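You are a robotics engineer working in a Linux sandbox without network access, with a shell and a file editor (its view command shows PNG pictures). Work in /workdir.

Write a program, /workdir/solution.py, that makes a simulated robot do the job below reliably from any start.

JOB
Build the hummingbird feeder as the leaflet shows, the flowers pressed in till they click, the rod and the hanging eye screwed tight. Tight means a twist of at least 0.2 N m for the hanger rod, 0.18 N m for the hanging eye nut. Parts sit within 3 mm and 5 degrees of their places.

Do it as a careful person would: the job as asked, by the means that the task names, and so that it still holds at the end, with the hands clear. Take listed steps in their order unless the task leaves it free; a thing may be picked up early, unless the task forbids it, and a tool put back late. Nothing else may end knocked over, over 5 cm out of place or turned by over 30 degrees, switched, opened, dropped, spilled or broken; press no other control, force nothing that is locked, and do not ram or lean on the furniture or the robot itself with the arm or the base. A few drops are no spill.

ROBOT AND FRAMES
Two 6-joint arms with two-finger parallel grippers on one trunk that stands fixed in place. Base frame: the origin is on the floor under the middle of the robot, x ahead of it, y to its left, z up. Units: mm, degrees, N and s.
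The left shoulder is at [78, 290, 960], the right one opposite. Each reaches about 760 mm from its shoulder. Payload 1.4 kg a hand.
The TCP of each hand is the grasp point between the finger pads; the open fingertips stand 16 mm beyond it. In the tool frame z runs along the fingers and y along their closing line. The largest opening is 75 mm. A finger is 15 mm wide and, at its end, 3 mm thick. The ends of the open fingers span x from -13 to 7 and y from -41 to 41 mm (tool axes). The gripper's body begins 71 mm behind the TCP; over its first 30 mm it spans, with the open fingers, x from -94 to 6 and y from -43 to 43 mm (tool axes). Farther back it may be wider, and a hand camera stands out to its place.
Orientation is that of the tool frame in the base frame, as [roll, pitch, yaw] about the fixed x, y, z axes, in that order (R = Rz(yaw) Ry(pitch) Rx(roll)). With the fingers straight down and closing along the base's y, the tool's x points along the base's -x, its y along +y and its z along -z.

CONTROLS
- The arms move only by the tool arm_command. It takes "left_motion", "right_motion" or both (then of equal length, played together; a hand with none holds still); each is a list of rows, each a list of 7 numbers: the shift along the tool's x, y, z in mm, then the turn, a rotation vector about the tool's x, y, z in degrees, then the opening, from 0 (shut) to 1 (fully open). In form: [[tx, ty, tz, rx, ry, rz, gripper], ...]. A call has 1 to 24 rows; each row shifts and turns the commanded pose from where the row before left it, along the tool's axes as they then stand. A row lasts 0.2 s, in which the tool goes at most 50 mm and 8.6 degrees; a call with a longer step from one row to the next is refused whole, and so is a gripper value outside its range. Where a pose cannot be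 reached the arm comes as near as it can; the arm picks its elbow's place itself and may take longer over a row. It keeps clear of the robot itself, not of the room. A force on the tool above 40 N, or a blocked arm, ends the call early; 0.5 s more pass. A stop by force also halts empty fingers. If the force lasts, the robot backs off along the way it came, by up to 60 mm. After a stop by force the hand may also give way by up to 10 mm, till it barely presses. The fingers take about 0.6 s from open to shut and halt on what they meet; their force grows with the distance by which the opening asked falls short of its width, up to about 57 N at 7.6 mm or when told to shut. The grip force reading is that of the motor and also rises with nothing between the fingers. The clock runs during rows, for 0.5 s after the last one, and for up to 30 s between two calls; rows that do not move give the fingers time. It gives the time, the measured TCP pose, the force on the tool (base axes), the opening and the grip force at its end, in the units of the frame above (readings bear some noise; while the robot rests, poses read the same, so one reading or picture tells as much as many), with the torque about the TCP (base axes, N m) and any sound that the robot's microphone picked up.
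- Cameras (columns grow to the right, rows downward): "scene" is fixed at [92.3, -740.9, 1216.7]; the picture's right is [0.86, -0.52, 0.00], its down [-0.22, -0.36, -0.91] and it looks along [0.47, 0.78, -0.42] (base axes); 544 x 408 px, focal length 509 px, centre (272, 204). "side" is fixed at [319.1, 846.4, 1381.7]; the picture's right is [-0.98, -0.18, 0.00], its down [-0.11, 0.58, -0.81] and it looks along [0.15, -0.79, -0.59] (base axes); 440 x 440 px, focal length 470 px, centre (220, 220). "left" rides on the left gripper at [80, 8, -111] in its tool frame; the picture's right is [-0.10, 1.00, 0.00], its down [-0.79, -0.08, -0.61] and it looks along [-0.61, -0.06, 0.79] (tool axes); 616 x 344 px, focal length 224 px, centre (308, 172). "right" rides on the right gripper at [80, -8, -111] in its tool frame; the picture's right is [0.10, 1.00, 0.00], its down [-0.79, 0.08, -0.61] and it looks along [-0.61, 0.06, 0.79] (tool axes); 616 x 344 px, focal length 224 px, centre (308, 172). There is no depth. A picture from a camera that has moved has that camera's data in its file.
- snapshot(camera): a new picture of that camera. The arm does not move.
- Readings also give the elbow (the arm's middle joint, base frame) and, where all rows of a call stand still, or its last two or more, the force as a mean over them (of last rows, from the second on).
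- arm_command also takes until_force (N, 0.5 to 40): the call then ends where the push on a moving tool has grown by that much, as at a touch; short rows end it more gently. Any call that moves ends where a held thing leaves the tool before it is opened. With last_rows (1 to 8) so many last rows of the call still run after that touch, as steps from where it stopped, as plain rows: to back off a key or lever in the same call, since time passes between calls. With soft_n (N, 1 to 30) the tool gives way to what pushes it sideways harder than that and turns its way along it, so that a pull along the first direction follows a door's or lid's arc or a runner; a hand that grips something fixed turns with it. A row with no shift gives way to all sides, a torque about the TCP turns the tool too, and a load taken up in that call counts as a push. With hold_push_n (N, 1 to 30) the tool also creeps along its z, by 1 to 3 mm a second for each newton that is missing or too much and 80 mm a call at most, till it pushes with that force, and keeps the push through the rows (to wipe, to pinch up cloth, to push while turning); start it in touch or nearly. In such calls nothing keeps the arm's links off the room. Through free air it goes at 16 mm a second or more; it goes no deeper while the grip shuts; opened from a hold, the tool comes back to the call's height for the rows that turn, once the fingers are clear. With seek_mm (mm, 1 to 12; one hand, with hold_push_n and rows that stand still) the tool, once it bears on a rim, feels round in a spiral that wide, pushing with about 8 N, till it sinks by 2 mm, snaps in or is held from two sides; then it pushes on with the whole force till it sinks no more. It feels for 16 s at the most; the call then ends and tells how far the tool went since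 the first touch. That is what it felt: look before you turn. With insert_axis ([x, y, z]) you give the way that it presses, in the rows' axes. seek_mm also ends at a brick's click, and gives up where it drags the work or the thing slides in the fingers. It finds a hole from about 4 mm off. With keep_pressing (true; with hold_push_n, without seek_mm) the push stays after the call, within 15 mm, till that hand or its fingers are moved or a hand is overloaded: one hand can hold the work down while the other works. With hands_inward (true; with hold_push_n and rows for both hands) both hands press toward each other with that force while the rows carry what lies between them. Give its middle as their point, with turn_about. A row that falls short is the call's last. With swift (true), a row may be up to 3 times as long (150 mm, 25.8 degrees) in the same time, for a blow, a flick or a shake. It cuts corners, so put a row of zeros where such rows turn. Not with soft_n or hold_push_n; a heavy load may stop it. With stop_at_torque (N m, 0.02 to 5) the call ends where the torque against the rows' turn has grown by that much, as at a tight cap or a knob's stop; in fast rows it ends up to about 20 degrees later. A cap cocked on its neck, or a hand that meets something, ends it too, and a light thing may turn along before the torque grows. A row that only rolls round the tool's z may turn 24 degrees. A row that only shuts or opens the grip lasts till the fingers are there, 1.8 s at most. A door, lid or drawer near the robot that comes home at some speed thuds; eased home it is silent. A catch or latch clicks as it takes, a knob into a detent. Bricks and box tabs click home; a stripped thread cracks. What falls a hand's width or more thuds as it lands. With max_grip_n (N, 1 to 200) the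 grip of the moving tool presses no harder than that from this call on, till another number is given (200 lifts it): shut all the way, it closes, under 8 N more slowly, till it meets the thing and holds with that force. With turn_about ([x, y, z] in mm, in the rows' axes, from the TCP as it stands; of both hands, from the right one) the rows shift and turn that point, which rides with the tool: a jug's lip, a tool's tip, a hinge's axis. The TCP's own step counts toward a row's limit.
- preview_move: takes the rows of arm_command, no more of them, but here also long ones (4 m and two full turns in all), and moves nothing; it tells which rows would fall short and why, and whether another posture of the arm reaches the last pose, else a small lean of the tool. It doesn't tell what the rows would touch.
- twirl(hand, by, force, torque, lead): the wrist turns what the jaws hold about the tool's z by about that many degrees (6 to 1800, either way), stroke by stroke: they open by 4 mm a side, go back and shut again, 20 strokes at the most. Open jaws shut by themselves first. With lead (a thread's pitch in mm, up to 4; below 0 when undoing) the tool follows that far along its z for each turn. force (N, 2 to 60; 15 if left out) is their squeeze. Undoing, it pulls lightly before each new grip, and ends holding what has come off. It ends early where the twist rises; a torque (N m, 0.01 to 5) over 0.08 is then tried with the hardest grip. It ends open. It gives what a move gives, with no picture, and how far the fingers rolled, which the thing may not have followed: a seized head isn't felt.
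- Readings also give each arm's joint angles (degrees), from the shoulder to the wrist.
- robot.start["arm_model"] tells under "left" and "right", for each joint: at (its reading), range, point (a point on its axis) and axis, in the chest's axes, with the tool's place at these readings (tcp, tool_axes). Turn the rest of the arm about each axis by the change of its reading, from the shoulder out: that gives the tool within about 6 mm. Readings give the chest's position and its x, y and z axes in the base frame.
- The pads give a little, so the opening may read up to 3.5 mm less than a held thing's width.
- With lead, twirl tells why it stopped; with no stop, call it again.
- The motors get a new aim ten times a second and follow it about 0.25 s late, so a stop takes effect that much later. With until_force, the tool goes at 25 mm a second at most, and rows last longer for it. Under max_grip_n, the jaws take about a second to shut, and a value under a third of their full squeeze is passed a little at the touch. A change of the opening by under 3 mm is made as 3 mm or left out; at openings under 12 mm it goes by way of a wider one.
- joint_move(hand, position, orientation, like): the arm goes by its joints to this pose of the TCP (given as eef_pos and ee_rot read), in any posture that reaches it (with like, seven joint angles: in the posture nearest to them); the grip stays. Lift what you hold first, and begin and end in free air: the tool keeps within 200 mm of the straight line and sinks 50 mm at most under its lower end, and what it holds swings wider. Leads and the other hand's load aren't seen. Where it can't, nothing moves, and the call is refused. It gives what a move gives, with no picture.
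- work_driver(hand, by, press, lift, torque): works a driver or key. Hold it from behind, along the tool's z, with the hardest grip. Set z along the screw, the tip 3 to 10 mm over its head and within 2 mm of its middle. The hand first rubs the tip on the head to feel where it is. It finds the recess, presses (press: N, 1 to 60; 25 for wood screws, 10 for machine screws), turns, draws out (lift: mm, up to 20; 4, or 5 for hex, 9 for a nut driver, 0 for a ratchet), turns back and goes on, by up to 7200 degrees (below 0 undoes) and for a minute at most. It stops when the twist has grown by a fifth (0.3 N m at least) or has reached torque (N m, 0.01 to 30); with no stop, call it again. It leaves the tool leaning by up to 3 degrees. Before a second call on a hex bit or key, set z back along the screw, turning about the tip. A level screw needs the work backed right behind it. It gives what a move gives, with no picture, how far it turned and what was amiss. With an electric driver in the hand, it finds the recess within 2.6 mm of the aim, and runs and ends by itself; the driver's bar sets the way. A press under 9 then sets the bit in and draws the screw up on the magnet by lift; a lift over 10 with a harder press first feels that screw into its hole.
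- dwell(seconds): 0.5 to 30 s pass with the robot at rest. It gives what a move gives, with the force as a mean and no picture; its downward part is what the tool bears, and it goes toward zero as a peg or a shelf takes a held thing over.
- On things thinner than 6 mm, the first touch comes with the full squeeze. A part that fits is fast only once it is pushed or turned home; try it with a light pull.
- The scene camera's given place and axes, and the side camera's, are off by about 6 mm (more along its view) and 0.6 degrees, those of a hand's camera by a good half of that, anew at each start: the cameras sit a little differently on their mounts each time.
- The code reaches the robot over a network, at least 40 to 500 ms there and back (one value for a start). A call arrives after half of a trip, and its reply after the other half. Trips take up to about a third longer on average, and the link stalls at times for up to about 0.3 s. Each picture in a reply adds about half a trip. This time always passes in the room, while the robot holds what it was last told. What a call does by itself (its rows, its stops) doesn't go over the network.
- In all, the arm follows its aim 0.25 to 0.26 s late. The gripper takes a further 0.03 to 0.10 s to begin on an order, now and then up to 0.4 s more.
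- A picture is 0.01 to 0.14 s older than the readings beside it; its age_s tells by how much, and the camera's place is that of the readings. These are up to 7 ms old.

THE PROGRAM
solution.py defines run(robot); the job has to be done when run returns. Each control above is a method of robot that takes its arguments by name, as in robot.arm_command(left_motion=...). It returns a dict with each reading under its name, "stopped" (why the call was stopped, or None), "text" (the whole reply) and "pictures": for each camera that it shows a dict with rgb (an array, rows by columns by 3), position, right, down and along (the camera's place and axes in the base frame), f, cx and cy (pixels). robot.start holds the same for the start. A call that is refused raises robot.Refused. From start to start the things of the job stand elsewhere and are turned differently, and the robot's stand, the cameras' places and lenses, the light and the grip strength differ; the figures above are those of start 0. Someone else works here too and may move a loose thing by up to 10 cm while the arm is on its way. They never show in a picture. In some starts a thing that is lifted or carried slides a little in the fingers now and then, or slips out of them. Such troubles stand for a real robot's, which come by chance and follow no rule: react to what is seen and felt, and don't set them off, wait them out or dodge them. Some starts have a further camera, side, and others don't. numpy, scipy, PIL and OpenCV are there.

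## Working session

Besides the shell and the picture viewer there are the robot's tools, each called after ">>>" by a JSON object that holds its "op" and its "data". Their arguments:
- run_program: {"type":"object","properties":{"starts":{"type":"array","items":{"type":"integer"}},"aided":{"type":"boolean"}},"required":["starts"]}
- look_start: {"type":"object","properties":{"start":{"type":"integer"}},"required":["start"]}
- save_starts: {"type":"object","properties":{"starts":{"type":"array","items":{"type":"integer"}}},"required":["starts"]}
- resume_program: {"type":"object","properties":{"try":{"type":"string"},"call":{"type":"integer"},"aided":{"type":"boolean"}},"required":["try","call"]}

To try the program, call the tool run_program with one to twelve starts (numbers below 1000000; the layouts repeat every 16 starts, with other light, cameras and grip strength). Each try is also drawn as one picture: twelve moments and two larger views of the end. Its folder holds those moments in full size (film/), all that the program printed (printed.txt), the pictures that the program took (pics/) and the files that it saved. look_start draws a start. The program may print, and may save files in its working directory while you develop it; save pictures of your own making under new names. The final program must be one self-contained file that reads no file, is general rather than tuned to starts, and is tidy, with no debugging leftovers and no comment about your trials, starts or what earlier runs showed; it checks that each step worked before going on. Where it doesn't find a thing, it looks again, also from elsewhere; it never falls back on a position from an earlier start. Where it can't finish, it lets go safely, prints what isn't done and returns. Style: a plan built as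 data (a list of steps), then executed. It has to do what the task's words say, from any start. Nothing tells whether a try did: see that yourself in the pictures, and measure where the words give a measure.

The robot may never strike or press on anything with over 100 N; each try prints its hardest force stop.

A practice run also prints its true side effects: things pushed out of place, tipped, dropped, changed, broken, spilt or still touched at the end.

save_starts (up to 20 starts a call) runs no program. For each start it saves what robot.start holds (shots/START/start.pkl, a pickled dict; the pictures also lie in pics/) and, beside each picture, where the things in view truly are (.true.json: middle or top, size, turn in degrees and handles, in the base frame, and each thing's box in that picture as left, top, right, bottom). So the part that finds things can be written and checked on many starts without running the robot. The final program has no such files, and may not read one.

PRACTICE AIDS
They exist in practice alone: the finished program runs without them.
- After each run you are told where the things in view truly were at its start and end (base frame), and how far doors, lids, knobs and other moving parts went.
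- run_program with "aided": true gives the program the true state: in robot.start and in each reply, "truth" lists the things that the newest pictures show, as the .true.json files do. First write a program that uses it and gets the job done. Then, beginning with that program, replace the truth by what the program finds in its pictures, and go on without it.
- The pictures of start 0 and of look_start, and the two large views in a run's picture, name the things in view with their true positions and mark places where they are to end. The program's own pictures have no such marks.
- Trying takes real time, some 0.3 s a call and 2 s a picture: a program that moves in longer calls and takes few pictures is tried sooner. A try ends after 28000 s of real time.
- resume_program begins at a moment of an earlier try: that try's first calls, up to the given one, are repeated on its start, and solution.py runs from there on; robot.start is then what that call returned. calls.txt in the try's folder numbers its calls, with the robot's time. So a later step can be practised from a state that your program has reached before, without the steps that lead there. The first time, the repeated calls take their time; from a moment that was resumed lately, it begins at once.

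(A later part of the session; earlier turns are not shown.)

```bash
cd /workdir/dev; cat src/c_pictures.py src/d_world.py
```

```text
# ---------------------------------------------------------------- pictures

def colour_match(colour, rgb):
    """How much each pixel looks like the named colour, from 0 to 1."""
    r, g, b = rgb[..., 0], rgb[..., 1], rgb[..., 2]
    total, hue = r + g + b + 30, (g - b) / (np.maximum(r - b, 0) + 6)
    if colour == 'red':
        return ramp(hue, 0.36, 0.2) * ramp(r - g, 18, 36)
    if colour == 'green':
        return ramp((g - r) / total, 0, 0.06)
    if colour == 'yellow':
        return ramp((g - b) / (r + 10), 0.42, 0.55) * ramp(hue, 0.62, 0.74) * ramp((g - r) / total, 0.05, 0.02)
    return ramp(b / (np.maximum(r, g) + 5), 0.62, 0.76) * ramp(total, 150, 260)


def brassy(rgb, ground):
    """Brass has the hue of wood, but less blue than whatever lies around it."""
    r, g, b = rgb[..., 0], rgb[..., 1], rgb[..., 2]
    hue, bluer = (g - b) / (np.maximum(r - b, 0) + 6), (ground[..., 2] + 5) / (ground[..., 0] + 15) - (b + 5) / (r + 15)
    return ramp(bluer, 0.04, 0.16) * ramp(hue, 0.2, 0.33) * ramp(r - g, -8, 4)


def yellower(rgb, ground):
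    """In shadow a flower turns brown, but it stays yellower than the wood around it."""
    def tint(colour):
        return (colour[..., 1] - colour[..., 2]) / (colour[..., 0] + 20)
    return ramp(tint(rgb) - tint(ground), 0.1, 0.22) * ramp(tint(rgb), 0.36, 0.46) * ramp(rgb[..., 0] - rgb[..., 1], -12, 0)


def edge_match(look, inside, outside):
    """How much the colours on the two sides look like such an edge, from 0 to 1."""
    if look in ('dark', 'lit'):
        brighter = np.log((outside.sum(-1) + 40) / (inside.sum(-1) + 40))
        return ramp(brighter, 0.1, 0.6) if look == 'dark' else ramp(-brighter, 0.03, 0.25)
    contrast = ramp(norm(inside - outside), 8, 45)
    if look == 'any':
        return 0.7 * contrast
    if look == 'brass':
        return contrast * (0.35 + 0.65 * brassy(inside, outside)) * (1 - 0.8 * brassy(outside, inside))
    return np.maximum(colour_match(look, inside) - colour_match(look, outside), yellower(inside, outside) if look == 'yellow' else 0)


Outline = namedtuple('Outline', 'points tangents outward looks')


def whole_outline(contours, eye, spacing):
    """Points on the contours as the eye sees them, spacing (radians) apart."""
    found = [(*contour(eye, spacing * norm(eye)), look) for look, contour in contours]
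    return Outline(*(np.concatenate([piece[i] for piece in found]) for i in range(3)),
                   np.concatenate([np.full(len(piece[0]), piece[3]) for piece in found]))


class Picture:
    """One picture of a hand's camera. Points are given in the camera's axes."""

    def __init__(self, camera, data):
        self.camera, self.rgb, self.f = camera, data['rgb'].astype(np.float32), data['f']
        self.centre, self.size = np.array([data['cx'], data['cy']]) - 0.5, np.array(self.rgb.shape[1::-1])

    @cached_property
    def smooth(self):
        return cv2.GaussianBlur(self.rgb, (0, 0), 0.7)

    @cached_property
    def ground(self):
        return cv2.medianBlur(self.smooth.astype(np.uint8), 61).astype(np.float32)

    def pixel(self, points):
        return self.centre + self.f * points[..., :2] / np.maximum(points[..., 2:], 1)

    def ray(self, pixel):
        return unit(np.append((pixel - self.centre) / self.f, 1))

    def within(self, points, border=4):
        pixel = self.pixel(points)
        return (points[..., 2] > 20) & ((pixel > border) & (pixel < self.size - 1 - border)).all(-1)

    def sample(self, pixel, exact=False):
        image, how = (self.rgb, cv2.INTER_CUBIC) if exact else (self.smooth, cv2.INTER_LINEAR)
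        return np.maximum(cv2.remap(image, pixel.astype(np.float32), None, how, borderMode=cv2.BORDER_REPLICATE), 0)

    def normals(self, C, outline):
        points = put(C, outline.points)
        pixel = self.pixel(points)
        along, out = (self.pixel(points + 0.1 * way @ C[:3, :3].T) - pixel for way in (outline.tangents, outline.outward))
        normal = unit(along[:, ::-1] * (-1, 1))
        return points, pixel, normal * np.sign((out * normal).sum(1))[:, None]

    def scores(self, C, outline, shifts, spread):
        """How well the outline, at pose C and moved by each of the shifts, lies on edges."""
        points, _, normal = self.normals(C, outline)
        points = points + shifts[:, None]
        pixel, seen = self.pixel(points), self.within(points)
        inside, outside = self.sample(pixel - spread * normal), self.sample(pixel + spread * normal)
        total = sum((edge_match(look, inside[:, k], outside[:, k]) * seen[:, k]).sum(1)
                    for look in set(outline.looks) for k in [outline.looks == look])
        return total / np.maximum(seen.sum(1), 0.6 * len(normal))

    def edges(self, pixel, normal, looks, reach):
        """Along each normal, the offset of the best edge within reach (pixels) and how good it is."""
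        offsets = np.arange(-reach - 2, reach + 2.1, 0.5)
        strip, beside = pixel[:, None] + offsets[:, None] * normal[:, None], 0.7 * normal[:, None, ::-1] * (-1, 1)
        rgb = (self.sample(strip + beside, True) + self.sample(strip - beside, True)) / 2
        slope = norm(rgb[:, 2:] - rgb[:, :-2])
        before, at, after = slope[:, 2:-4], slope[:, 3:-3], slope[:, 4:-2]
        match = np.zeros(at.shape)
        for look in set(looks):
            k = looks == look
            match[k] = edge_match(look, rgb[k, 1:-7], rgb[k, 7:-1])
        match *= (at >= before) & (at > after)
        best = np.arange(len(at)), (match * at / (at + 20) * np.exp(-0.5 * (offsets[4:-4] / reach) ** 2)).argmax(1)
        a, b, c = before[best], at[best], after[best]
        return offsets[4:-4][best[1]] + np.clip(0.25 * (a - c) / np.minimum(a - 2 * b + c, -1e-6), -0.5, 0.5), match[best]

    def blobs(self, colour):
        """Middle pixel and area of each patch of a colour, the largest first."""
        if colour == 'brass':
            match = brassy(self.smooth, self.ground) * ramp(norm(self.smooth - self.ground), 25, 45) * (self.ground[..., 0] > 50)
        else:
            match = colour_match(colour, self.smooth)
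        if colour == 'yellow':
            match = np.maximum(match, yellower(self.smooth, self.ground) * (self.ground[..., 0] > 1.3 * self.ground[..., 2] + 15))
        mask = cv2.morphologyEx((match > 0.5).astype(np.uint8), cv2.MORPH_CLOSE, np.ones((3, 3)))
        _, _, stats, middles = cv2.connectedComponentsWithStats(mask)
        return [(middles[i], stats[i, 4]) for i in np.argsort(-stats[:, 4]) if i and stats[i, 4] > 12]

    def detail(self, pixel, radius):
        """How much the brightness changes around a pixel in the direction in which it changes least."""
        patch = cv2.getRectSubPix(self.smooth.sum(-1), (2 * int(radius) + 3,) * 2, tuple(pixel))
        slopes = np.reshape(np.gradient(np.log(patch + 40)), (2, -1))
        return np.sqrt(np.linalg.eigvalsh(slopes @ slopes.T / slopes.shape[1])[0]) * np.sqrt(radius / 8)


# ---------------------------------------------------------------- what is where

Fit = namedtuple('Fit', 'state rows misses quality count')


class Body:
    """A camera or a part: an uncertain pose in the frame of its parent (None: the room)."""

    def __init__(self, world, parent, base, doubt, kind=None):
        self.world, self.parent, self.base, self.kind = world, parent, base, kind
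        self.at = world.unknowns(doubt)
        self.known = self.sure = self.fitted = self.level = False

    @property
    def shape(self):
        return SHAPES[self.kind]

    @property
    def local(self):
        return moved(self.base, self.world.state[self.at])

    @property
    def pose(self):
        return self.parent.pose @ self.local if self.parent else self.local

    @property
    def place(self):
        return self.pose[:3, 3]

    def jacobian(self):
        above = self.parent.pose if self.parent else np.eye(4)
        J = lever(self.place - above[:3, 3]) @ self.parent.jacobian() if self.parent else np.zeros((6, len(self.world.state)))
        J[:, self.at] += np.kron(np.eye(2), above[:3, :3])
        return J

    def put_at(self, local, doubt=None):
        self.base, self.world.state[self.at] = local, 0
        if doubt is not None:
            self.world.spread[self.at] = self.world.spread[:, self.at] = 0
            self.loosen(doubt)

    def loosen(self, doubt):
        self.world.spread[self.at, self.at] += np.square(doubt)

    def hand_to(self, parent):
        """From now on it moves with another parent."""
        pose, J = self.pose, self.jacobian()
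        self.parent = parent
        self.put_at(inv(parent.pose) @ pose if parent else pose)
        now = self.jacobian()
        own, now[:, self.at] = now[:, self.at].copy(), 0
        F = np.eye(len(self.world.state))
        F[self.at] = own.T @ (J - now)
        self.world.spread = F @ self.world.spread @ F.T


class World:
    """A Kalman filter over the errors of the arms, the mounts of the cameras and the poses of the parts."""

    def __init__(self):
        self.state, self.spread, self.arms, self.parts = np.zeros(0), np.zeros((0, 0)), [], {}
        self.table, self.leads = self.unknowns([12.0], [735.0]), []

    def unknowns(self, doubt, guess=0.0):
        at = len(self.state) + np.arange(len(doubt))
        self.state, self.spread = np.r_[self.state, guess + np.zeros(len(at))], np.pad(self.spread, (0, len(at)))
        self.spread[at, at] = np.square(doubt)
        return at

    @property
    def board(self):
        return self.state[self.table[0]] + BOARD

    def things(self):
        return [part for part in self.parts.values() if part.known]

    def gain(self, rows, spread):
        return np.linalg.solve(rows @ spread @ rows.T + np.eye(len(rows)), rows @ spread).T

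    def learn(self, rows, misses):
        """Takes in that rows times the change of the state should be misses, give or take 1."""
        K = self.gain(rows, self.spread)
        self.state = self.state + K @ misses
        self.spread = self.spread - K @ rows @ self.spread
        self.spread = (self.spread + self.spread.T) / 2

    def surprise(self, rows, misses):
        return misses @ np.linalg.solve(rows @ self.spread @ rows.T + np.eye(len(rows)), misses)

    def seen_from(self, camera, body):
        """The body's pose in the camera's axes, and how that changes with the state."""
        eye, pose = camera.pose, body.pose
        G = body.jacobian() - lever(pose[:3, 3] - eye[:3, 3]) @ camera.jacobian()
        return inv(eye) @ pose, np.kron(np.eye(2), eye[:3, :3].T) @ G

    def in_sight(self, eye, points, skip=None):
        """Which of the points no gripper and no other part hides from the eye."""
        clear = np.ones(len(points), bool)
        for arm in self.arms if not isinstance(skip, Arm) else ():
            for pose, block in arm.blocks():
                back = inv(pose)
                clear &= ~block.hides(put(back, eye), put(back, points), 1.2)
        sight = unit(points - eye)
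        for part in self.things():
            pose = part.pose
            if part is not skip and norm(np.cross(put(pose, part.shape.middle) - eye, sight)).min() < part.shape.size:
                back = inv(pose)
                clear &= ~hidden(part.shape.solid, put(back, eye), put(back, points))
        return clear

    def outline(self, picture, body, step):
        """The body's contours that the picture should show, a point every step pixels."""
        eye, pose = picture.camera.pose, body.pose
        local = put(inv(pose), eye[:3, 3])
        contours = finger_contours(body.width) if isinstance(body, Arm) else body.shape.contours
        P, T, O, looks = whole_outline(contours, local, step / picture.f)
        keep = picture.within(put(inv(eye) @ pose, P))
        if keep.any():
            keep &= self.in_sight(eye[:3, 3], put(pose, P + 0.5 * O), body)
            if not isinstance(body, Arm):
                keep &= ~hidden(body.shape.solid, local, P + 0.8 * O + 1.5 * unit(local - P))
        return Outline(P[keep], T[keep], O[keep], looks[keep]), keep.mean()

    def search(self, picture, body, spread):
        """Moves the state to where the outline lies best on edges, over the range that the spread allows."""
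        C, G = self.seen_from(picture.camera, body)
        outline, _ = self.outline(picture, body, 4)
        if len(outline.points) < 6:
            return 0
        middle = outline.points.mean(0)
        p = put(C, middle)
        J = picture.f / p[2] * np.c_[np.eye(2), -p[:2] / p[2]]
        carry = (lever(p - C[:3, 3]) @ G)[:3]
        S = J @ carry @ spread @ carry.T @ J.T
        reach = np.clip(2.5 * np.sqrt(np.diag(S)), 1, 70)
        stride = max(1.0, np.sqrt(reach.prod()) / 14)
        grid = np.stack(np.meshgrid(*(np.arange(-(r // stride), r // stride + 1) * stride for r in reach)), -1).reshape(-1, 2)
        K = spread @ carry.T @ J.T @ np.linalg.inv(S + 1e-6 * np.eye(2))
        thinned = Outline(*(x[::len(outline.points) // 70 + 1] for x in outline))
        score = picture.scores(C, thinned, grid @ (carry @ K).T, max(1.4, 0.7 * stride))
        self.state = self.state + K @ grid[(score * (1 - 0.1 * norm(grid / reach) ** 2)).argmax()]
        return reach.max()

    def refine(self, picture, body, start, spread, reaches):
        """Draws the outline onto the edges near it; start and spread tell what was believed before."""
        for i, reach in enumerate(reaches):
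            if i == 0 or reach != reaches[i - 1]:
                outline, _ = self.outline(picture, body, 3.5 if reach > 2 else 2.5)
            if len(outline.points) < 8:
                return None
            C, G = self.seen_from(picture.camera, body)
            P, pixel, normal = picture.normals(C, outline)
            offset, match = picture.edges(pixel, normal, outline.looks, reach)
            pull = picture.f / P[:, 2:] * np.c_[normal, -(normal * P[:, :2]).sum(1) / P[:, 2]]
            J = np.c_[pull, np.radians(np.cross(P - C[:3, 3], pull)), np.ones(len(P))]
            middle, scale = P.mean(0), max(0.003, 0.25 / norm(pixel - pixel.mean(0)).mean())
            floor = np.diag([0.1, 0.1, 0.1, 0.4, 0.4, 0.4]) ** 2 + np.pad(np.outer(middle, middle) * scale ** 2, (0, 3))
            floor = lever(C[:3, 3] - middle) @ floor @ lever(C[:3, 3] - middle).T
            sure, left = min(1, 30 / (match.sum() + 1e-6)) / (0.15 * reach) ** 2, offset
            for _ in range(3):
                weight = match * sure / (1 + (left / (0.3 * reach)) ** 2)
                H, g = J.T @ (weight[:, None] * J), J.T @ (weight * offset)
                H[6, 6] += 1 / 0.25 ** 2
                values, vectors = np.linalg.eigh(H[:6, :6] - np.outer(H[:6, 6], H[6, :6]) / H[6, 6])
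                values = np.sqrt(np.maximum(values, 1e-9))
                A = (vectors * values).T
                soften = np.linalg.inv(np.linalg.cholesky(np.eye(6) + A @ floor @ A.T))
                rows = soften @ A @ G
                misses = soften @ (vectors.T @ (g[:6] - H[:6, 6] * g[6] / H[6, 6]) / values) + rows @ (self.state - start)
                state = start + self.gain(rows, spread) @ misses
                left = offset - J[:, :6] @ G @ (state - self.state)
            self.state = state
        good = match * (np.abs(left) < 1.0)
        return Fit(state, rows, misses, good.mean(), good.sum())

    def turn_to_fit(self, picture, part):
        """The turn about its axis at which a part's outline fits best."""
        C = inv(picture.camera.pose) @ part.pose
        turns = np.arange(-0.5, 0.5, 3 / part.shape.symmetry / (1 if part.shape.radius > 50 else 0.3)) * part.shape.symmetry
        outlines = (whole_outline(part.shape.contours, inv(C @ spin(turn))[:3, 3], 3 / picture.f) for turn in turns)
        return turns[np.argmax([picture.scores(C @ spin(turn), outline, np.zeros((1, 3)), 1.3)[0]
                                for turn, outline in zip(turns, outlines)])]

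    def trace(self, *what):
        pass

    def track(self, picture, body, slack=2.0, least=0.35):
        """Measures a body near where it is believed to be, allowing that it has moved by slack."""
        if self.outline(picture, body, 8)[1] < 0.2:
            return None
        start, spread = self.state.copy(), self.spread.copy()
        give = np.zeros(len(start))
        if not isinstance(body, Arm):
            loose = body.parent if body.fitted else body
            give[loose.at] = np.square(slack * np.array([1, 1, 0.15, 0.1, 0.1, 1] if loose.parent is None else [1] * 6))
        vague = self.search(picture, body, spread + np.diag(give)) > 20
        fit = self.refine(picture, body, start, spread + np.diag(give), (9, 9, 4, 4, 2, 2)[0 if vague else 2:])
        self.state = start
        if fit is None or fit.quality < least or fit.count < 6:
            return None
        if self.surprise(fit.rows, fit.misses) > 16:
            self.spread = spread + np.diag(give)
            if self.surprise(fit.rows, fit.misses) > 40:
                self.spread = spread
                return None
        self.learn(fit.rows, fit.misses)
        return fit
```

```bash
cd /workdir/dev; cat src/e_arm.py src/f_finding.py
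```

```text
# ---------------------------------------------------------------- arms

JOINTS = [0, 1, 3, 4, 5, 6]


def read_pose(reading, side):
    return frame(reading[side + '_eef_pos'], Rotation.from_euler('xyz', reading[side + '_ee_rot'], degrees=True).as_matrix())


class Chain:
    """An arm as its motors know it. Takes one set of joint angles or many."""

    def __init__(self, start, side):
        model, chest = start['arm_model'][side], np.array(start['chest position'], float)
        self.zero, self.limits = np.array(model['at'])[JOINTS], np.array(model['range'], float)[JOINTS].T
        self.points, self.axes = np.array(model['point'])[JOINTS] + chest, unit(np.array(model['axis'])[JOINTS])
        self.tool = frame(model['tcp'] + chest, nearest_rotation(model['tool_axes']))
        self.twists = np.zeros((6, 4, 4))
        self.twists[:, :3, :3] = np.cross(np.eye(3), self.axes[:, None])
        self.twists[:, :3, 3] = np.cross(self.points, self.axes)

    def links(self, q):
        """The tool's pose, and a point and the axis of each joint."""
        a = np.radians(q - self.zero)[..., None, None]
        E = np.eye(4) + np.sin(a) * self.twists + (1 - np.cos(a)) * (self.twists @ self.twists)
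        for i in range(1, 6):
            E[..., i, :, :] = E[..., i - 1, :, :] @ E[..., i, :, :]
        R = E[..., :3, :3]
        return E[..., 5, :, :] @ self.tool, (R @ self.points[..., None])[..., 0] + E[..., :3, 3], (R @ self.axes[..., None])[..., 0]

    def jacobian(self, q):
        T, points, axes = self.links(q)
        return T, np.concatenate([np.radians(np.cross(axes, T[..., None, :3, 3] - points)), axes], -1).swapaxes(-1, -2)

    def loads(self, q):
        """How hard the gripper's weight pulls on each joint."""
        T, points, axes = self.links(q)
        return (np.cross(put(T, (-40, 0, -80))[..., None, :] - points, -UP) * axes).sum(-1) / 160

    def solve(self, T, q):
        """Joint angles near q for the pose, and by how much they miss it."""
        q = np.broadcast_to(q, T.shape[:-2] + (6,))
        for _ in range(14):
            F, J = self.jacobian(q)
            miss = gap(F, T)
            if np.abs(miss).max() < 2e-3:
                break
            Jt = J.swapaxes(-1, -2)
            step = np.linalg.solve(Jt @ J + 1e-3 * np.eye(6), Jt @ miss[..., None])[..., 0]
            q = q + step * np.minimum(1, 35 / (np.abs(step).max(-1, keepdims=True) + 1e-9))
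            q = np.clip(q, self.limits[0] - 12, self.limits[1] + 12)
        return q, np.abs(miss).max(-1)


class Arm:
    """An arm as it truly stands: its joints are offset, have play and bend under the gripper's weight."""
    PLAY = np.array([0.12, 0.06, 0.06, 0.08, 0.1, 0.15])

    def __init__(self, world, start, side):
        self.world, self.side, self.chain = world, side, Chain(start, side)
        self.offset = world.unknowns([1.0, 1.0, 1.0, 1.8, 1.8, 4.0])
        self.play = world.unknowns(self.PLAY)
        self.bend = world.unknowns([0, 0.12, 0.12, 0.3, 0.4, 0], np.array([0, 0.05, 0.08, 0.7, 0.5, 0]))
        self.shoulder = Body(world, None, frame(self.chain.points[0]), [2, 2, 2, 0.6, 0.6, 0])
        picture = start['pictures'][side]
        eye = frame(picture['position'], nearest_rotation([picture['right'], picture['down'], picture['along']]))
        self.camera = Body(world, self, inv(read_pose(start, side)) @ eye, [3, 3, 3, 0.35, 0.35, 0.35])
        self.q = self.chain.zero
        self.read(start)
        world.arms.append(self)

    def read(self, reading):
        """Takes in a reading; the tool's pose in it is finer than its joint angles."""
        q = np.array(reading[self.side + '_joint angles'])[JOINTS]
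        T, J = self.chain.jacobian(q)
        weight = np.array([0.3, 0.3, 0.3, 1, 1, 1])
        J = weight[:, None] * J
        q = q + np.linalg.solve(J.T @ J + np.eye(6), J.T @ (weight * gap(T, read_pose(reading, self.side))))
        travel, world = np.abs(q - self.q), self.world
        kept = np.ones(len(world.state))
        kept[self.play] = np.exp(-np.maximum(travel - 0.04, 0) / 1.0)
        world.state, world.spread = world.state * kept, world.spread * np.outer(kept, kept)
        world.spread[self.play, self.play] += self.PLAY ** 2 * (1 - kept[self.play] ** 2)
        world.spread[self.offset, self.offset] += 4e-5 * travel
        self.q, self.load, self.width, self.memo = q, self.chain.loads(q), reading[self.side + '_grip_width'], None

    def errors(self, load):
        state = self.world.state
        return state[self.offset] + state[self.play] + state[self.bend] * load

    @property
    def mount(self):
        return self.shoulder.local @ inv(self.shoulder.base)

    def pose_at(self, q):
        return self.mount @ self.chain.links(q + self.errors(self.chain.loads(q)))[0]

    def kinematics(self):
        key = self.world.state[self.offset[0]:self.shoulder.at[-1] + 1].tobytes()
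        if self.memo is None or self.memo[0] != key:
            T, J = self.chain.jacobian(self.q + self.errors(self.load))
            self.memo = key, self.mount @ T, J
        return self.memo[1:]

    @property
    def pose(self):
        return self.kinematics()[0]

    def jacobian(self):
        T, by_joint = self.kinematics()
        J = lever(T[:3, 3] - self.shoulder.place) @ self.shoulder.jacobian()
        J[:, self.offset] = J[:, self.play] = by_joint
        J[:, self.bend] = by_joint * self.load
        return J

    def solve(self, T, near=None):
        """Joint readings that put the tool truly at T, and how far they stay from the joints' ends."""
        q, miss = self.chain.solve(inv(self.mount) @ T, self.q if near is None else near)
        q = q - self.errors(self.chain.loads(q - self.errors(0)))
        room = np.minimum(q - self.chain.limits[0], self.chain.limits[1] - q).min(-1)
        return q, np.where(miss < 0.1, room, -99.0)

    def blocks(self, pose=None, width=None):
        pose, width = self.pose if pose is None else pose, self.width if width is None else width
        jaws = [pose @ frame((0, side * width / 2, 0), np.diag([1.0, side, 1.0])) for side in (1, -1)]
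        return [(jaw, block) for jaw in jaws for block in FINGER] + [(pose, block) for block in PALM]


# ---------------------------------------------------------------- finding the parts

FLOWERS = ['flower 1', 'flower 2', 'flower 3', 'flower 4']
PARTS = ['basin', 'ring', 'cover', 'roof', 'cup', *FLOWERS, 'rod', 'nut']
TABLE = np.array([(230, -620), (790, 760)])

Stance = namedtuple('Stance', 'tilt lift give')
STANCES = {'basin': [Stance(0, 0, 3)], 'ring': [Stance(0, 0, 4)], 'cover': [Stance(0, 0, 4)], 'roof': [Stance(0, 0, 4)],
           'cup': [Stance(0, 0, 10)], 'flower': [Stance(0, 0, 3), Stance(61, 3, 5)],
           'rod': [Stance(0, 0, 2)], 'nut': [Stance(90, 12, 10)]}
PATCH = {'basin': (2500, 22000, 650), 'ring': (900, 6000, 650), 'cover': (3500, 22000, 650), 'roof': (3500, 26000, 650),
         'cup': (600, 4500, 560), 'flower': (250, 1500, 520), 'rod': (350, 3000, 560), 'nut': (100, 1200, 520)}


def height_rows(world, part):
    rows = part.jacobian()[2:3].copy()
    rows[0, world.table] -= 1
    return rows


def settle(world, part):
    """Uses that a loose part stands level on the board or on the table, once the pictures leave no doubt."""
    if part.level or part.parent:
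        return
    pose, J = part.pose, part.jacobian()
    stance = min(STANCES[part.kind], key=lambda stance: abs(stance.tilt - angle(pose[:3, 2], UP)))
    if stance.tilt == 0:
        rows, misses = J[3:5] / 0.15, np.degrees(np.cross(pose[:3, 2], UP))[:2] / 0.15
        if world.surprise(rows, misses) > 12:
            return
        world.learn(rows, misses)
    rows = height_rows(world, part)
    above, doubt = part.place[2] - stance.lift - world.board, np.sqrt(rows @ world.spread @ rows.T).item()
    for level in (0, -BOARD):
        if abs(above - level) < 2.5 * doubt + 0.7 and (doubt < 1.6 or level == 0 and part.shape.radius > 50):
            give = 0.25 if stance.tilt == 0 else 1.0
            world.learn(rows / give, np.array([level - above]) / give)
            part.level = True
            return


def patch_point(world, picture, pixel, height):
    eye = picture.camera.pose
    ray = eye[:3, :3] @ picture.ray(pixel)
    return eye[:3, 3] + ray * (world.board + height - eye[2, 3]) / min(ray[2], -1e-3)


def try_stance(world, picture, part, pixel, stance, turn):
    """Fits the part to a patch, supposing that it rests in that stance. Leaves the world at the fit."""
    R = rot(turn * UP) @ rot((stance.tilt, 0, 0))
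    seen = R @ (0, 0, {'flower': 21, 'rod': 30, 'nut': 10}.get(part.kind, part.shape.height / 2))
    pose = frame(patch_point(world, picture, pixel, stance.lift + seen[2]) - seen, R)
    turning = 12 if stance.tilt else 4 if part.shape.symmetry else 0
    part.put_at(pose, [40, 40, 40, stance.give, stance.give, turning])
    world.learn(height_rows(world, part) / 4, np.array([-0.5]))
    start, near = world.state.copy(), np.zeros(len(world.state))
    near[part.at[:2]] = (0.25 * part.shape.size + 1) ** 2
    world.search(picture, part, np.diag(near))
    if part.shape.radius > 50:
        start = world.state.copy()
        world.refine(picture, part, start, world.spread, (9, 9, 5))
    if part.shape.symmetry and not stance.tilt:
        turned = world.turn_to_fit(picture, part)
        part.base = part.base @ spin(turned)
    fit = world.refine(picture, part, start, world.spread, (4, 4, 2, 2))
    if fit is None or world.outline(picture, part, 8)[1] < 0.45:
        return 0.0, None
    world.state = start
    return fit.quality - 0.012 * world.surprise(fit.rows, fit.misses), fit


def likely_turns(world, picture, part, pixel, stance):
    """The two most likely headings of a part that lies on its side."""
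    turns, scores = np.arange(0, 360, 15.0), []
    shifts = np.stack(np.meshgrid(*[np.arange(-9, 9.1, 1.5)] * 2, 0), -1).reshape(-1, 3) @ picture.camera.pose[:3, :3]
    for turn in turns:
        R = rot(turn * UP) @ rot((stance.tilt, 0, 0))
        seen = R @ (0, 0, 21 if part.kind == 'flower' else 10)
        pose = frame(patch_point(world, picture, pixel, stance.lift + seen[2]) - seen, R)
        C = inv(picture.camera.pose) @ pose
        scores.append(picture.scores(C, whole_outline(part.shape.contours, inv(C)[:3, 3], 3 / picture.f), shifts, 1.3).max())
    first = np.argmax(scores)
    return turns[first], turns[np.argmax(np.where(np.abs((turns - turns[first] + 180) % 360 - 180) > 40, scores, 0))]


def explained(world, picture, pixel, colour):
    """Whether a patch belongs to a part that is already accounted for."""
    eye = picture.camera.pose
    ray = eye[:3, :3] @ picture.ray(pixel)
    for part in world.things():
        if part.sure and colour in (part.shape.colour, 'brass') and (part.kind, colour) != ('ring', 'brass') or (part.kind, colour) == ('rod', 'yellow'):
            if norm(np.cross(put(part.pose, part.shape.cloud) - eye[:3, 3], ray)).min() < 7 or (
                    part.kind == 'ring' and norm(np.cross(part.place - eye[:3, 3], ray)) < 30):
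                return True
    return False


def candidates(world, picture, part):
    """For each patch that may be the part, the way it would lie there. The world stays as it was."""
    found, saved = [], (part.base, world.state.copy(), world.spread.copy())
    for pixel, area in picture.blobs(part.shape.colour):
        point = patch_point(world, picture, pixel, 15)
        distance = norm(point - picture.camera.place)
        area = area * (distance / picture.f) ** 2 * picture.ray(pixel)[2] ** 3
        low, high, farthest = PATCH[part.kind]
        if (not low < area < high or distance > farthest or (point[:2] < TABLE[0]).any() or (point[:2] > TABLE[1]).any()
                or explained(world, picture, pixel, part.shape.colour)):
            continue
        if part.kind == 'nut' and (picture.detail(pixel, 14 * picture.f / distance) < 0.05
                                   or not world.in_sight(picture.camera.place, point + 12 * around([0, 120, 240]), part).all()):
            continue
        strayed = norm((point - part.place)[:2]) if part.known else 0
        best = (0.0, pixel, None, 0)
        for stance in STANCES[part.kind]:
            doubt = 0.12 * ramp(distance, 200, 400) * (stance.tilt > 0) + 0.001 * strayed
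            for turn in () if best[0] > 0.75 else likely_turns(world, picture, part, pixel, stance) if stance.tilt else (0,):
                score = try_stance(world, picture, part, pixel, stance, turn)[0] - doubt
                world.trace(part, area, stance, turn, score, distance)
                best = max(best, (score, pixel, stance, turn), key=lambda option: option[0])
                part.base, world.state, world.spread = saved[0], saved[1].copy(), saved[2].copy()
        found.append(best)
    return found


def find(world, picture):
    """Looks all over the picture for the loose parts whose place is not sure."""
    for kinds in (['basin'], ['ring'], ['cover', 'roof'], ['cup'], ['rod'], ['flower'], ['nut']):
        def missing(kind):
            return [part for part in world.parts.values() if part.kind == kind and not part.sure and part.parent is None]
        options = [(*option, kind) for kind in kinds for part in missing(kind)[:1] for option in candidates(world, picture, part)]
        for score, pixel, stance, turn, kind in sorted(options, key=lambda option: -option[0]):
            if missing(kind) and not explained(world, picture, pixel, SHAPES[kind].colour):
                point = patch_point(world, picture, pixel, 15)
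                if score < 0.6:
                    world.leads.append((score, kind, point))
                    continue
                part = min(missing(kind), key=lambda part: norm(part.place - point) if part.known else 60)
                saved = part.base, world.state.copy(), world.spread.copy()
                score, fit = try_stance(world, picture, part, pixel, stance, turn)
                if score > 0.45:
                    world.learn(fit.rows, fit.misses)
                    part.known, part.sure, part.level = True, True, False
                    settle(world, part)
                else:
                    part.base, world.state, world.spread = saved
```

```bash
cd /workdir/dev; cat src/g_hand.py src/h_grasps.py
```

```text
# ---------------------------------------------------------------- moving

FRICTION = np.array([0.36, 1.35, 0.82, 0.75, 0.58, 0.66])
SAG = np.array([0.0, -0.25, -0.12, -0.05, 0.0, 0.0])
ELASTIC = np.array([0.25, 0.065, 0.11, 0.11, 0.14, 0.1])
DELAY = np.array([0.0, 0.05, 0.06, 0.08, 0.1, 0.08])
STIFFNESS = np.radians([80, 80, 80, 10, 10, 10])
LIFT = np.array([0.0, -1.0, 0.0, 1.0, 0.0, 0.0])
OPEN = 75.0


class Trouble(Exception):
    """A step did not work."""


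def pointing(azimuth, pitch, roll=0.0):
    """Tool axes with the fingers leaning by pitch from straight down toward the azimuth."""
    return (rot(np.multiply.outer(azimuth, UP)) @ rot(np.multiply.outer(pitch, (0, -1, 0)))
            @ rot(np.multiply.outer(roll, UP)) @ np.diag([-1.0, 1.0, -1.0]))


def eased(count):
    return (1 - np.cos(np.pi * np.arange(1, count + 1) / count))[:, None] / 2


class Hand(Arm):
    """Drives an arm. Each joint trails its command by its friction, so the command leads it by as much."""

    def __init__(self, robot, world, side):
        super().__init__(world, robot.start, side)
        self.robot, self.reading = robot, robot.start
        self.command, self.grip, self.held = self.q.copy(), 1.0, None
        self.trail, self.adrift = np.c_[FRICTION, SAG], np.zeros(6, bool)
        self.trail_spread = np.tile(np.diag([0.12, 0.12]) ** 2, (6, 1, 1))

    @property
    def force(self):
        return np.array(self.reading.get(self.side + '_mean force', self.reading[self.side + '_contact_force']))

    def note(self, reading):
        self.reading = reading
        for arm in self.world.arms:
            arm.read(reading)

    def send(self, commands, **options):
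        poses = self.chain.links(np.vstack([self.command, commands]))[0]
        steps = inv(poses[:-1]) @ poses[1:]
        rows = np.c_[steps[:, :3, 3], turn_of(steps[:, :3, :3]), np.full(len(steps), self.grip)]
        if (norm(rows[:, :3]) > 49).any() or (norm(rows[:, 3:6]) > 8.5).any():
            options['swift'] = True
        for first in range(0, len(rows), 24):
            self.note(self.robot.arm_command(**{self.side + '_motion': rows[first:first + 24].tolist()}, **options))
            if self.reading['stopped']:
                self.command, self.adrift[:] = self.q + self.trail[:, 1], True
                return False
        self.command = np.array(commands[-1])
        return True

    def follow(self, path, rest=2, free=True, **options):
        """Takes the joints along the path, a row for each of its points."""
        start, at, lead, way, commands = self.q, self.q, self.command - self.q, np.zeros(6), []
        speeds = np.gradient(np.vstack([start, path, path[-1]]), axis=0)[1:-1] / 0.2
        speeds[-1] = 0
        for q, speed in zip(path, speeds):
            moves = np.abs(q - at) > 0.12
            way = np.where(moves, np.sign(q - at), way)
            lead = np.where(moves, way * self.trail[:, 0] + self.trail[:, 1], lead)
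            at = np.where(moves | (np.sign(q - at) == way), q, at)
            commands.append(at + lead + DELAY * speed)
        done = self.send(commands + commands[-1:] * rest, **options)
        if done and free and rest > 1:
            self.learn_trail(way * (np.abs(self.q - start) > 0.6))
        return done

    def learn_trail(self, way):
        """Learns how far the joints that moved trail; after a stop, where the command was left."""
        for j in np.flatnonzero(way):
            row, spread = np.array([way[j], 1.0]), self.trail_spread[j] + np.diag([0.03, 0.06]) ** 2
            if self.adrift[j]:
                self.command[j], self.adrift[j] = self.q[j] + row @ self.trail[j], False
            gain = spread @ row / (row @ spread @ row + 0.1 ** 2)
            self.trail[j] += gain * (self.command[j] - self.q[j] - row @ self.trail[j])
            self.trail_spread[j] = spread - np.outer(gain, row @ spread)

    def line(self, goal, speed=110, **options):
        """Moves the tool straight to a true pose."""
        step = gap(self.pose, goal)
        length = max(norm(step[:3]), 2.5 * norm(step[3:]))
        path, room = self.solve(moved(self.pose, eased(int(6 * length / speed + 0.25 * np.sqrt(length)) + 1) * step))
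        if room.min() < -2:
            raise Trouble('the %s arm does not reach' % self.side)
        return self.follow(path, **options)

    def clearance(self, poses, points, width):
        """For each tool pose, the gripper's distance from the nearest of the points (80 at most)."""
        low = np.min([put(pose, block.corners)[..., 2].min(-1) for pose, block in self.blocks(poses, width)], 0)
        points = points[points[:, 2] > low.min() - 40]
        points = points[norm(points[:, None] - put(poses[::3], (-20, 0, -90))).min(1) < 260]
        near = np.full(len(poses), 80.0)
        for pose, block in self.blocks(poses, width) if len(points) else ():
            near = np.minimum(near, block.distance(put(inv(pose), points)).min(-1))
        return near, low

    def cloud(self, q=None):
        """Points on this arm and on what it holds, for the other arm to keep away from."""
        q = self.q if q is None else q
        joints, tool = self.chain.links(q)[1], self.pose_at(q)
        corners = [put(pose, (block.corners[:, None] + block.corners).reshape(-1, 3)[::3] / 2) for pose, block in self.blocks(tool)]
        forearm = line(joints[2], joints[3], 40)[0][:, None] + 45 * np.r_[np.eye(3), -np.eye(3)]
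        load = [put(tool @ self.held.local, self.held.shape.cloud)] if self.held else []
        return np.concatenate(corners + load + [forearm.reshape(-1, 3)])

    def obstacles(self, skip=(), arms=True):
        clouds = [put(part.pose, part.shape.cloud) for part in self.world.things()
                  if part not in skip and not isinstance(part.parent, Arm)]
        return np.concatenate(clouds + [arm.cloud() for arm in self.world.arms if arms and arm is not self] + [np.zeros((1, 3))])

    def room_along(self, path, points):
        """The distance of the gripper and of what it holds from the points and the board, along a path."""
        poses = self.pose_at(path)
        near, low = self.clearance(poses, points, self.width if self.held else max(self.width, self.grip * OPEN))
        if self.held:
            load = put(poses @ self.held.local, self.held.shape.cloud[::4])
            middle, bottom, top = load.mean(1), load[..., 2].min(1), load[..., 2].max(1)
            radius = norm((load - middle[:, None])[..., :2]).max(1)
            aside = norm(points[None, :, :2] - middle[:, None, :2]) - radius[:, None]
            apart = np.maximum(bottom[:, None] - points[:, 2], points[:, 2] - top[:, None])
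            near, low = np.minimum(near, np.maximum(aside, apart).min(1)), np.minimum(low, bottom)
        return np.minimum(near, low - self.world.board - BOARD)

    def travel(self, q, speed=60, **options):
        """Goes by the joints to q, rising over whatever is in the way."""
        points, u = self.obstacles(), np.linspace(0, 1, 25)[:, None]
        ends = self.room_along(np.array([self.q, q]), points)
        best = None
        for height in (0, 4, 8, 13, 19, 26):
            wait = min(0.25, height / 60)
            across = ramp(u, wait / 2, 1 - wait / 2)
            hump = np.sin(np.pi / 2 * np.minimum(ramp(u, 0, 0.35), ramp(u, 1, 0.65)))
            path = self.q + (q - self.q) * (3 * across ** 2 - 2 * across ** 3 if height else u) + height * hump * LIFT
            path = np.clip(path, np.minimum(self.chain.limits[0] + 3, np.minimum(self.q, q)),
                           np.maximum(self.chain.limits[1] - 3, np.maximum(self.q, q)))
            tool = self.pose_at(path)[:, :3, 3]
            wanted = np.minimum(25, np.minimum(ends[0] - 2 + 0.25 * norm(tool - tool[0]), ends[1] - 2 + 0.25 * norm(tool - tool[-1])))
            spare = (self.room_along(path, points) - wanted).min()
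            if best is None or spare > best[0]:
                best = spare, path
            if spare > 0:
                break
        if best[0] < -12:
            raise Trouble('no free way for the %s arm' % self.side)
        length = np.r_[0, np.cumsum(np.abs(np.diff(best[1], axis=0) * (1.2, 1.2, 1, 0.8, 0.7, 0.55)).max(1) + 1e-9)]
        stations = eased(int(6 * length[-1] / speed + 0.5 * np.sqrt(length[-1])) + 1)[:, 0] * length[-1]
        return self.follow(np.array([np.interp(stations, length, joint) for joint in best[1].T]).T, **options)

    def seed(self, poses):
        """Rough joint angles for tool poses, from which to solve."""
        wrist = put(poses, (-44, 0, -166)) - self.chain.points[0]
        q = np.zeros(poses.shape[:-2] + (6,)) + (0, 35, 90, 35, 90, 0)
        q[..., 0] = -heading(wrist)
        q[..., 5] = np.clip((heading(poses[..., :3, 1]) - heading(wrist) + 90) % 360 - 180, -125, 125)
        return q

    def reach(self, poses):
        return self.solve(poses, self.seed(poses))

    def go(self, pose, **options):
        q, room = self.reach(pose)
        if room < -2:
            raise Trouble('the %s arm does not reach' % self.side)
        return self.travel(q, **options)

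    def set_fingers(self, width, force=None):
        self.grip = float(np.clip(width / OPEN, 0, 1))
        return self.send([self.command], **({'max_grip_n': force} if force else {}))

    def sway(self, point):
        """How a point of the tool moves for each degree of each joint."""
        return (lever(point - self.pose[:3, 3]) @ self.kinematics()[1])[:3]

    def trim(self, point, target, along):
        """Brings a point of the tool onto the line through the target, to a few tenths of a millimetre.

        A joint that sticks still gives a little. That is used first; for more the wrist has to slip,
        and since it slips no less than half a degree, it backs off before a short step.
        """
        local, across = put(inv(self.pose), point), np.eye(3) - np.outer(along, along)
        for _ in range(5):
            point = put(self.pose, local)
            A, wanted = across @ self.sway(point), across @ (target - point)
            if norm(wanted) < 0.25:
                return
            lead = self.command - self.q - self.trail[:, 1]
            low, high = (ELASTIC * (way * 0.8 * self.trail[:, 0] - lead) for way in (-1, 1))
            bounds = np.minimum(low, -1e-4), np.maximum(high, 1e-4)
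            give = lsq_linear(np.r_[A, 0.6 * np.eye(6)], np.r_[wanted, np.zeros(6)], bounds).x
            if norm(A @ give - wanted) < 0.3:
                self.send([self.command + give / ELASTIC] * 2)
                continue
            step = np.zeros(6)
            step[3:5] = np.linalg.lstsq(A[:, 3:5], wanted + A[:, :3] @ (ELASTIC * lead)[:3], rcond=None)[0]
            way = np.sign(step) * (np.abs(step) > 0.09)
            last = np.where(way != 0, self.q + step + way * self.trail[:, 0], self.q + lead * (np.arange(6) > 2)) + self.trail[:, 1]
            short = way * (np.abs(step) < 0.55)
            first = np.where(short != 0, self.q - short * (0.6 + self.trail[:, 0]) + self.trail[:, 1], last)
            if self.send([first] * (2 if short.any() else 0) + [last] * 3):
                self.learn_trail(way * (np.abs(self.command - self.q - self.trail[:, 1]) < self.trail[:, 0] + 0.25))

    def dip(self, point, depth):
        """Lowers a point of the tool by the shoulder alone, which takes it along a known arc."""
        step = np.eye(6)[1] * -depth / self.sway(point)[2, 1]
        return self.follow(self.q + np.outer((0.6, 1), step), free=False)

    def lead_for(self, point, force, torque=np.zeros(3)):
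        """How far the command has to lead the joints to exert a force (N) at a point, and a torque (N m)."""
        return (force @ self.sway(point) / np.radians(1000) + torque @ self.kinematics()[1][3:]) / STIFFNESS

    def picture(self):
        return Picture(self.camera, self.robot.snapshot(camera=self.side)['pictures'][self.side])


# ---------------------------------------------------------------- choosing grasps

Hold = namedtuple('Hold', 'height width floor depth force every', defaults=[15])
HOLDS = {'basin': Hold(56, 6.6, 39, 0, 30), 'cover': Hold(21, 25.6, 11.5, 4, 35), 'ring': Hold(10, 37.2, 2.5, 4, 30),
         'flower': Hold(22, 30.5, 13.5, 5, 15, 60), 'rod': Hold(78, 23.4, 55, 4, 40), 'roof': Hold(35, 26.8, 26.5, 4, 35),
         'cup': Hold(16, 51.5, 3, 3, 20), 'nut': Hold(8, 26, 2, 8, 30)}
AZIMUTHS = np.arange(24) * 15.0
BACK = frame((0, 0, -50))

Grasp = namedtuple('Grasp', 'cost hand tool turn opening')


def grips(hold, pitches, first):
    """Tool poses in the part's frame, by azimuth and pitch, each as deep as the fingertips may go."""
    R = pointing(first + AZIMUTHS[:, None], pitches[None, :])
    sunk = np.max([-(R @ (x + 1.5, 0, TIP))[..., 2] for x in (6.4, -5.5)], 0) - (hold.height - hold.floor)
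    depth = np.clip(sunk / np.maximum(-R[..., 2, 2], 0.3), hold.depth, 12.5)
    return frame(hold.height * UP, R) @ frame(np.stack([np.full(depth.shape, 1.5), 0 * depth, -depth], -1))


def strain(hand, *poses):
    """A cost for each tool pose, infinite unless the arm also reaches the further poses that belong to it."""
    cost = np.full(poses[0].shape[:-2], np.inf)
    down = poses[0][..., 2, 2] < 0.1
    if down.any():
        solved = [hand.reach(pose[down]) for pose in poses]
        room, q = np.min([room for _, room in solved], 0), solved[0][0]
        lean = angle(poses[0][down][:, :3, 2], -UP)
        cost[down] = np.where(room > 3, 2 * ramp(room, 18, 3) ** 2 + (lean / 35) ** 2 + (q[:, 5] / 110) ** 2 + ((q[:, 4] - 90) / 50) ** 2, np.inf)
    return cost


def crowding(hand, pose, points, width, floor, own=()):
    """A cost for how near the gripper comes to things, at the pose and on its way there."""
    near, low = hand.clearance(pose @ frame(np.outer((0, -15, -35), UP)), points, width)
    palm = min(put(pose, block.corners)[:, 2].min() for block in PALM + FINGER[2:]) - hand.world.board
    if len(own) and hand.clearance(pose[None], own, width)[0][0] < 1 or near.min() < 2.5 or low[0] < floor + 1.5 or palm < 8:
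        return np.inf
    return 3 * ramp(near.min(), 10, 2.5) ** 2 + 2 * ramp(palm, 25, 8) ** 2


def best_grasp(hand, part, goal, turns, rise, hold=None):
    """The best way for a hand to take the part and to set it down, from rise above, at the goal turned by one of turns."""
    hold, pose = hold or HOLDS[part.kind], part.pose
    upright = angle(pose[:3, 2], UP) < 25
    pitches = np.arange(-30, 56, 7.5) if upright else np.arange(-100, 101, 7.5)
    tools = grips(hold, pitches, 0 if upright else heading(pose[2, :3]))
    taking, placing = pose @ tools, goal @ tools
    take = strain(hand, taking, raised(taking, 35), taking @ BACK) + np.where(np.abs(taking[..., 2, 1]) < (0.45 if upright else 0.2), 0, np.inf)
    take[AZIMUTHS % (hold.every if upright else 180) > 0] = np.inf
    place = strain(hand, placing, raised(placing, rise), placing @ BACK) + ((pitches - 12) / 45) ** 2
    steps = np.round(np.asarray(turns) / 15).astype(int)
    costs = take[:, None] + place[(np.arange(24)[:, None] + steps) % 24]
    others, floor = hand.obstacles(skip=[part], arms=False), put(pose, part.shape.cloud)[:, 2].min()
    own = put(pose, part.shape.cloud[norm(part.shape.cloud[:, :2]) > hold.width / 2 + 3])
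    opening, memo, best = min(OPEN, hold.width + 20), {}, None
    for index in np.argsort(costs, axis=None)[:400]:
        i, k, j = np.unravel_index(index, costs.shape)
        cost, n = costs[i, k, j], (i + steps[k]) % 24
        if not np.isfinite(cost) or best and cost > best.cost - 0.1:
            break
        if (i, j) not in memo:
            memo[i, j] = min((crowding(hand, taking[i, j], others, width, floor, own) + extra, width)
                             for width, extra in ((opening, 0), (hold.width + 11, 2.2)))
        if np.isfinite(memo[i, j][0]) and (n, j, 0) not in memo:
            memo[n, j, 0] = crowding(hand, placing[n, j], others, hold.width + 8, hand.world.board)
        cost += memo[i, j][0] + memo.get((n, j, 0), 0)
        if np.isfinite(cost) and (best is None or cost < best.cost):
            best = Grasp(cost, hand, tools[i, j], turns[k], memo[i, j][1])
    return best
```

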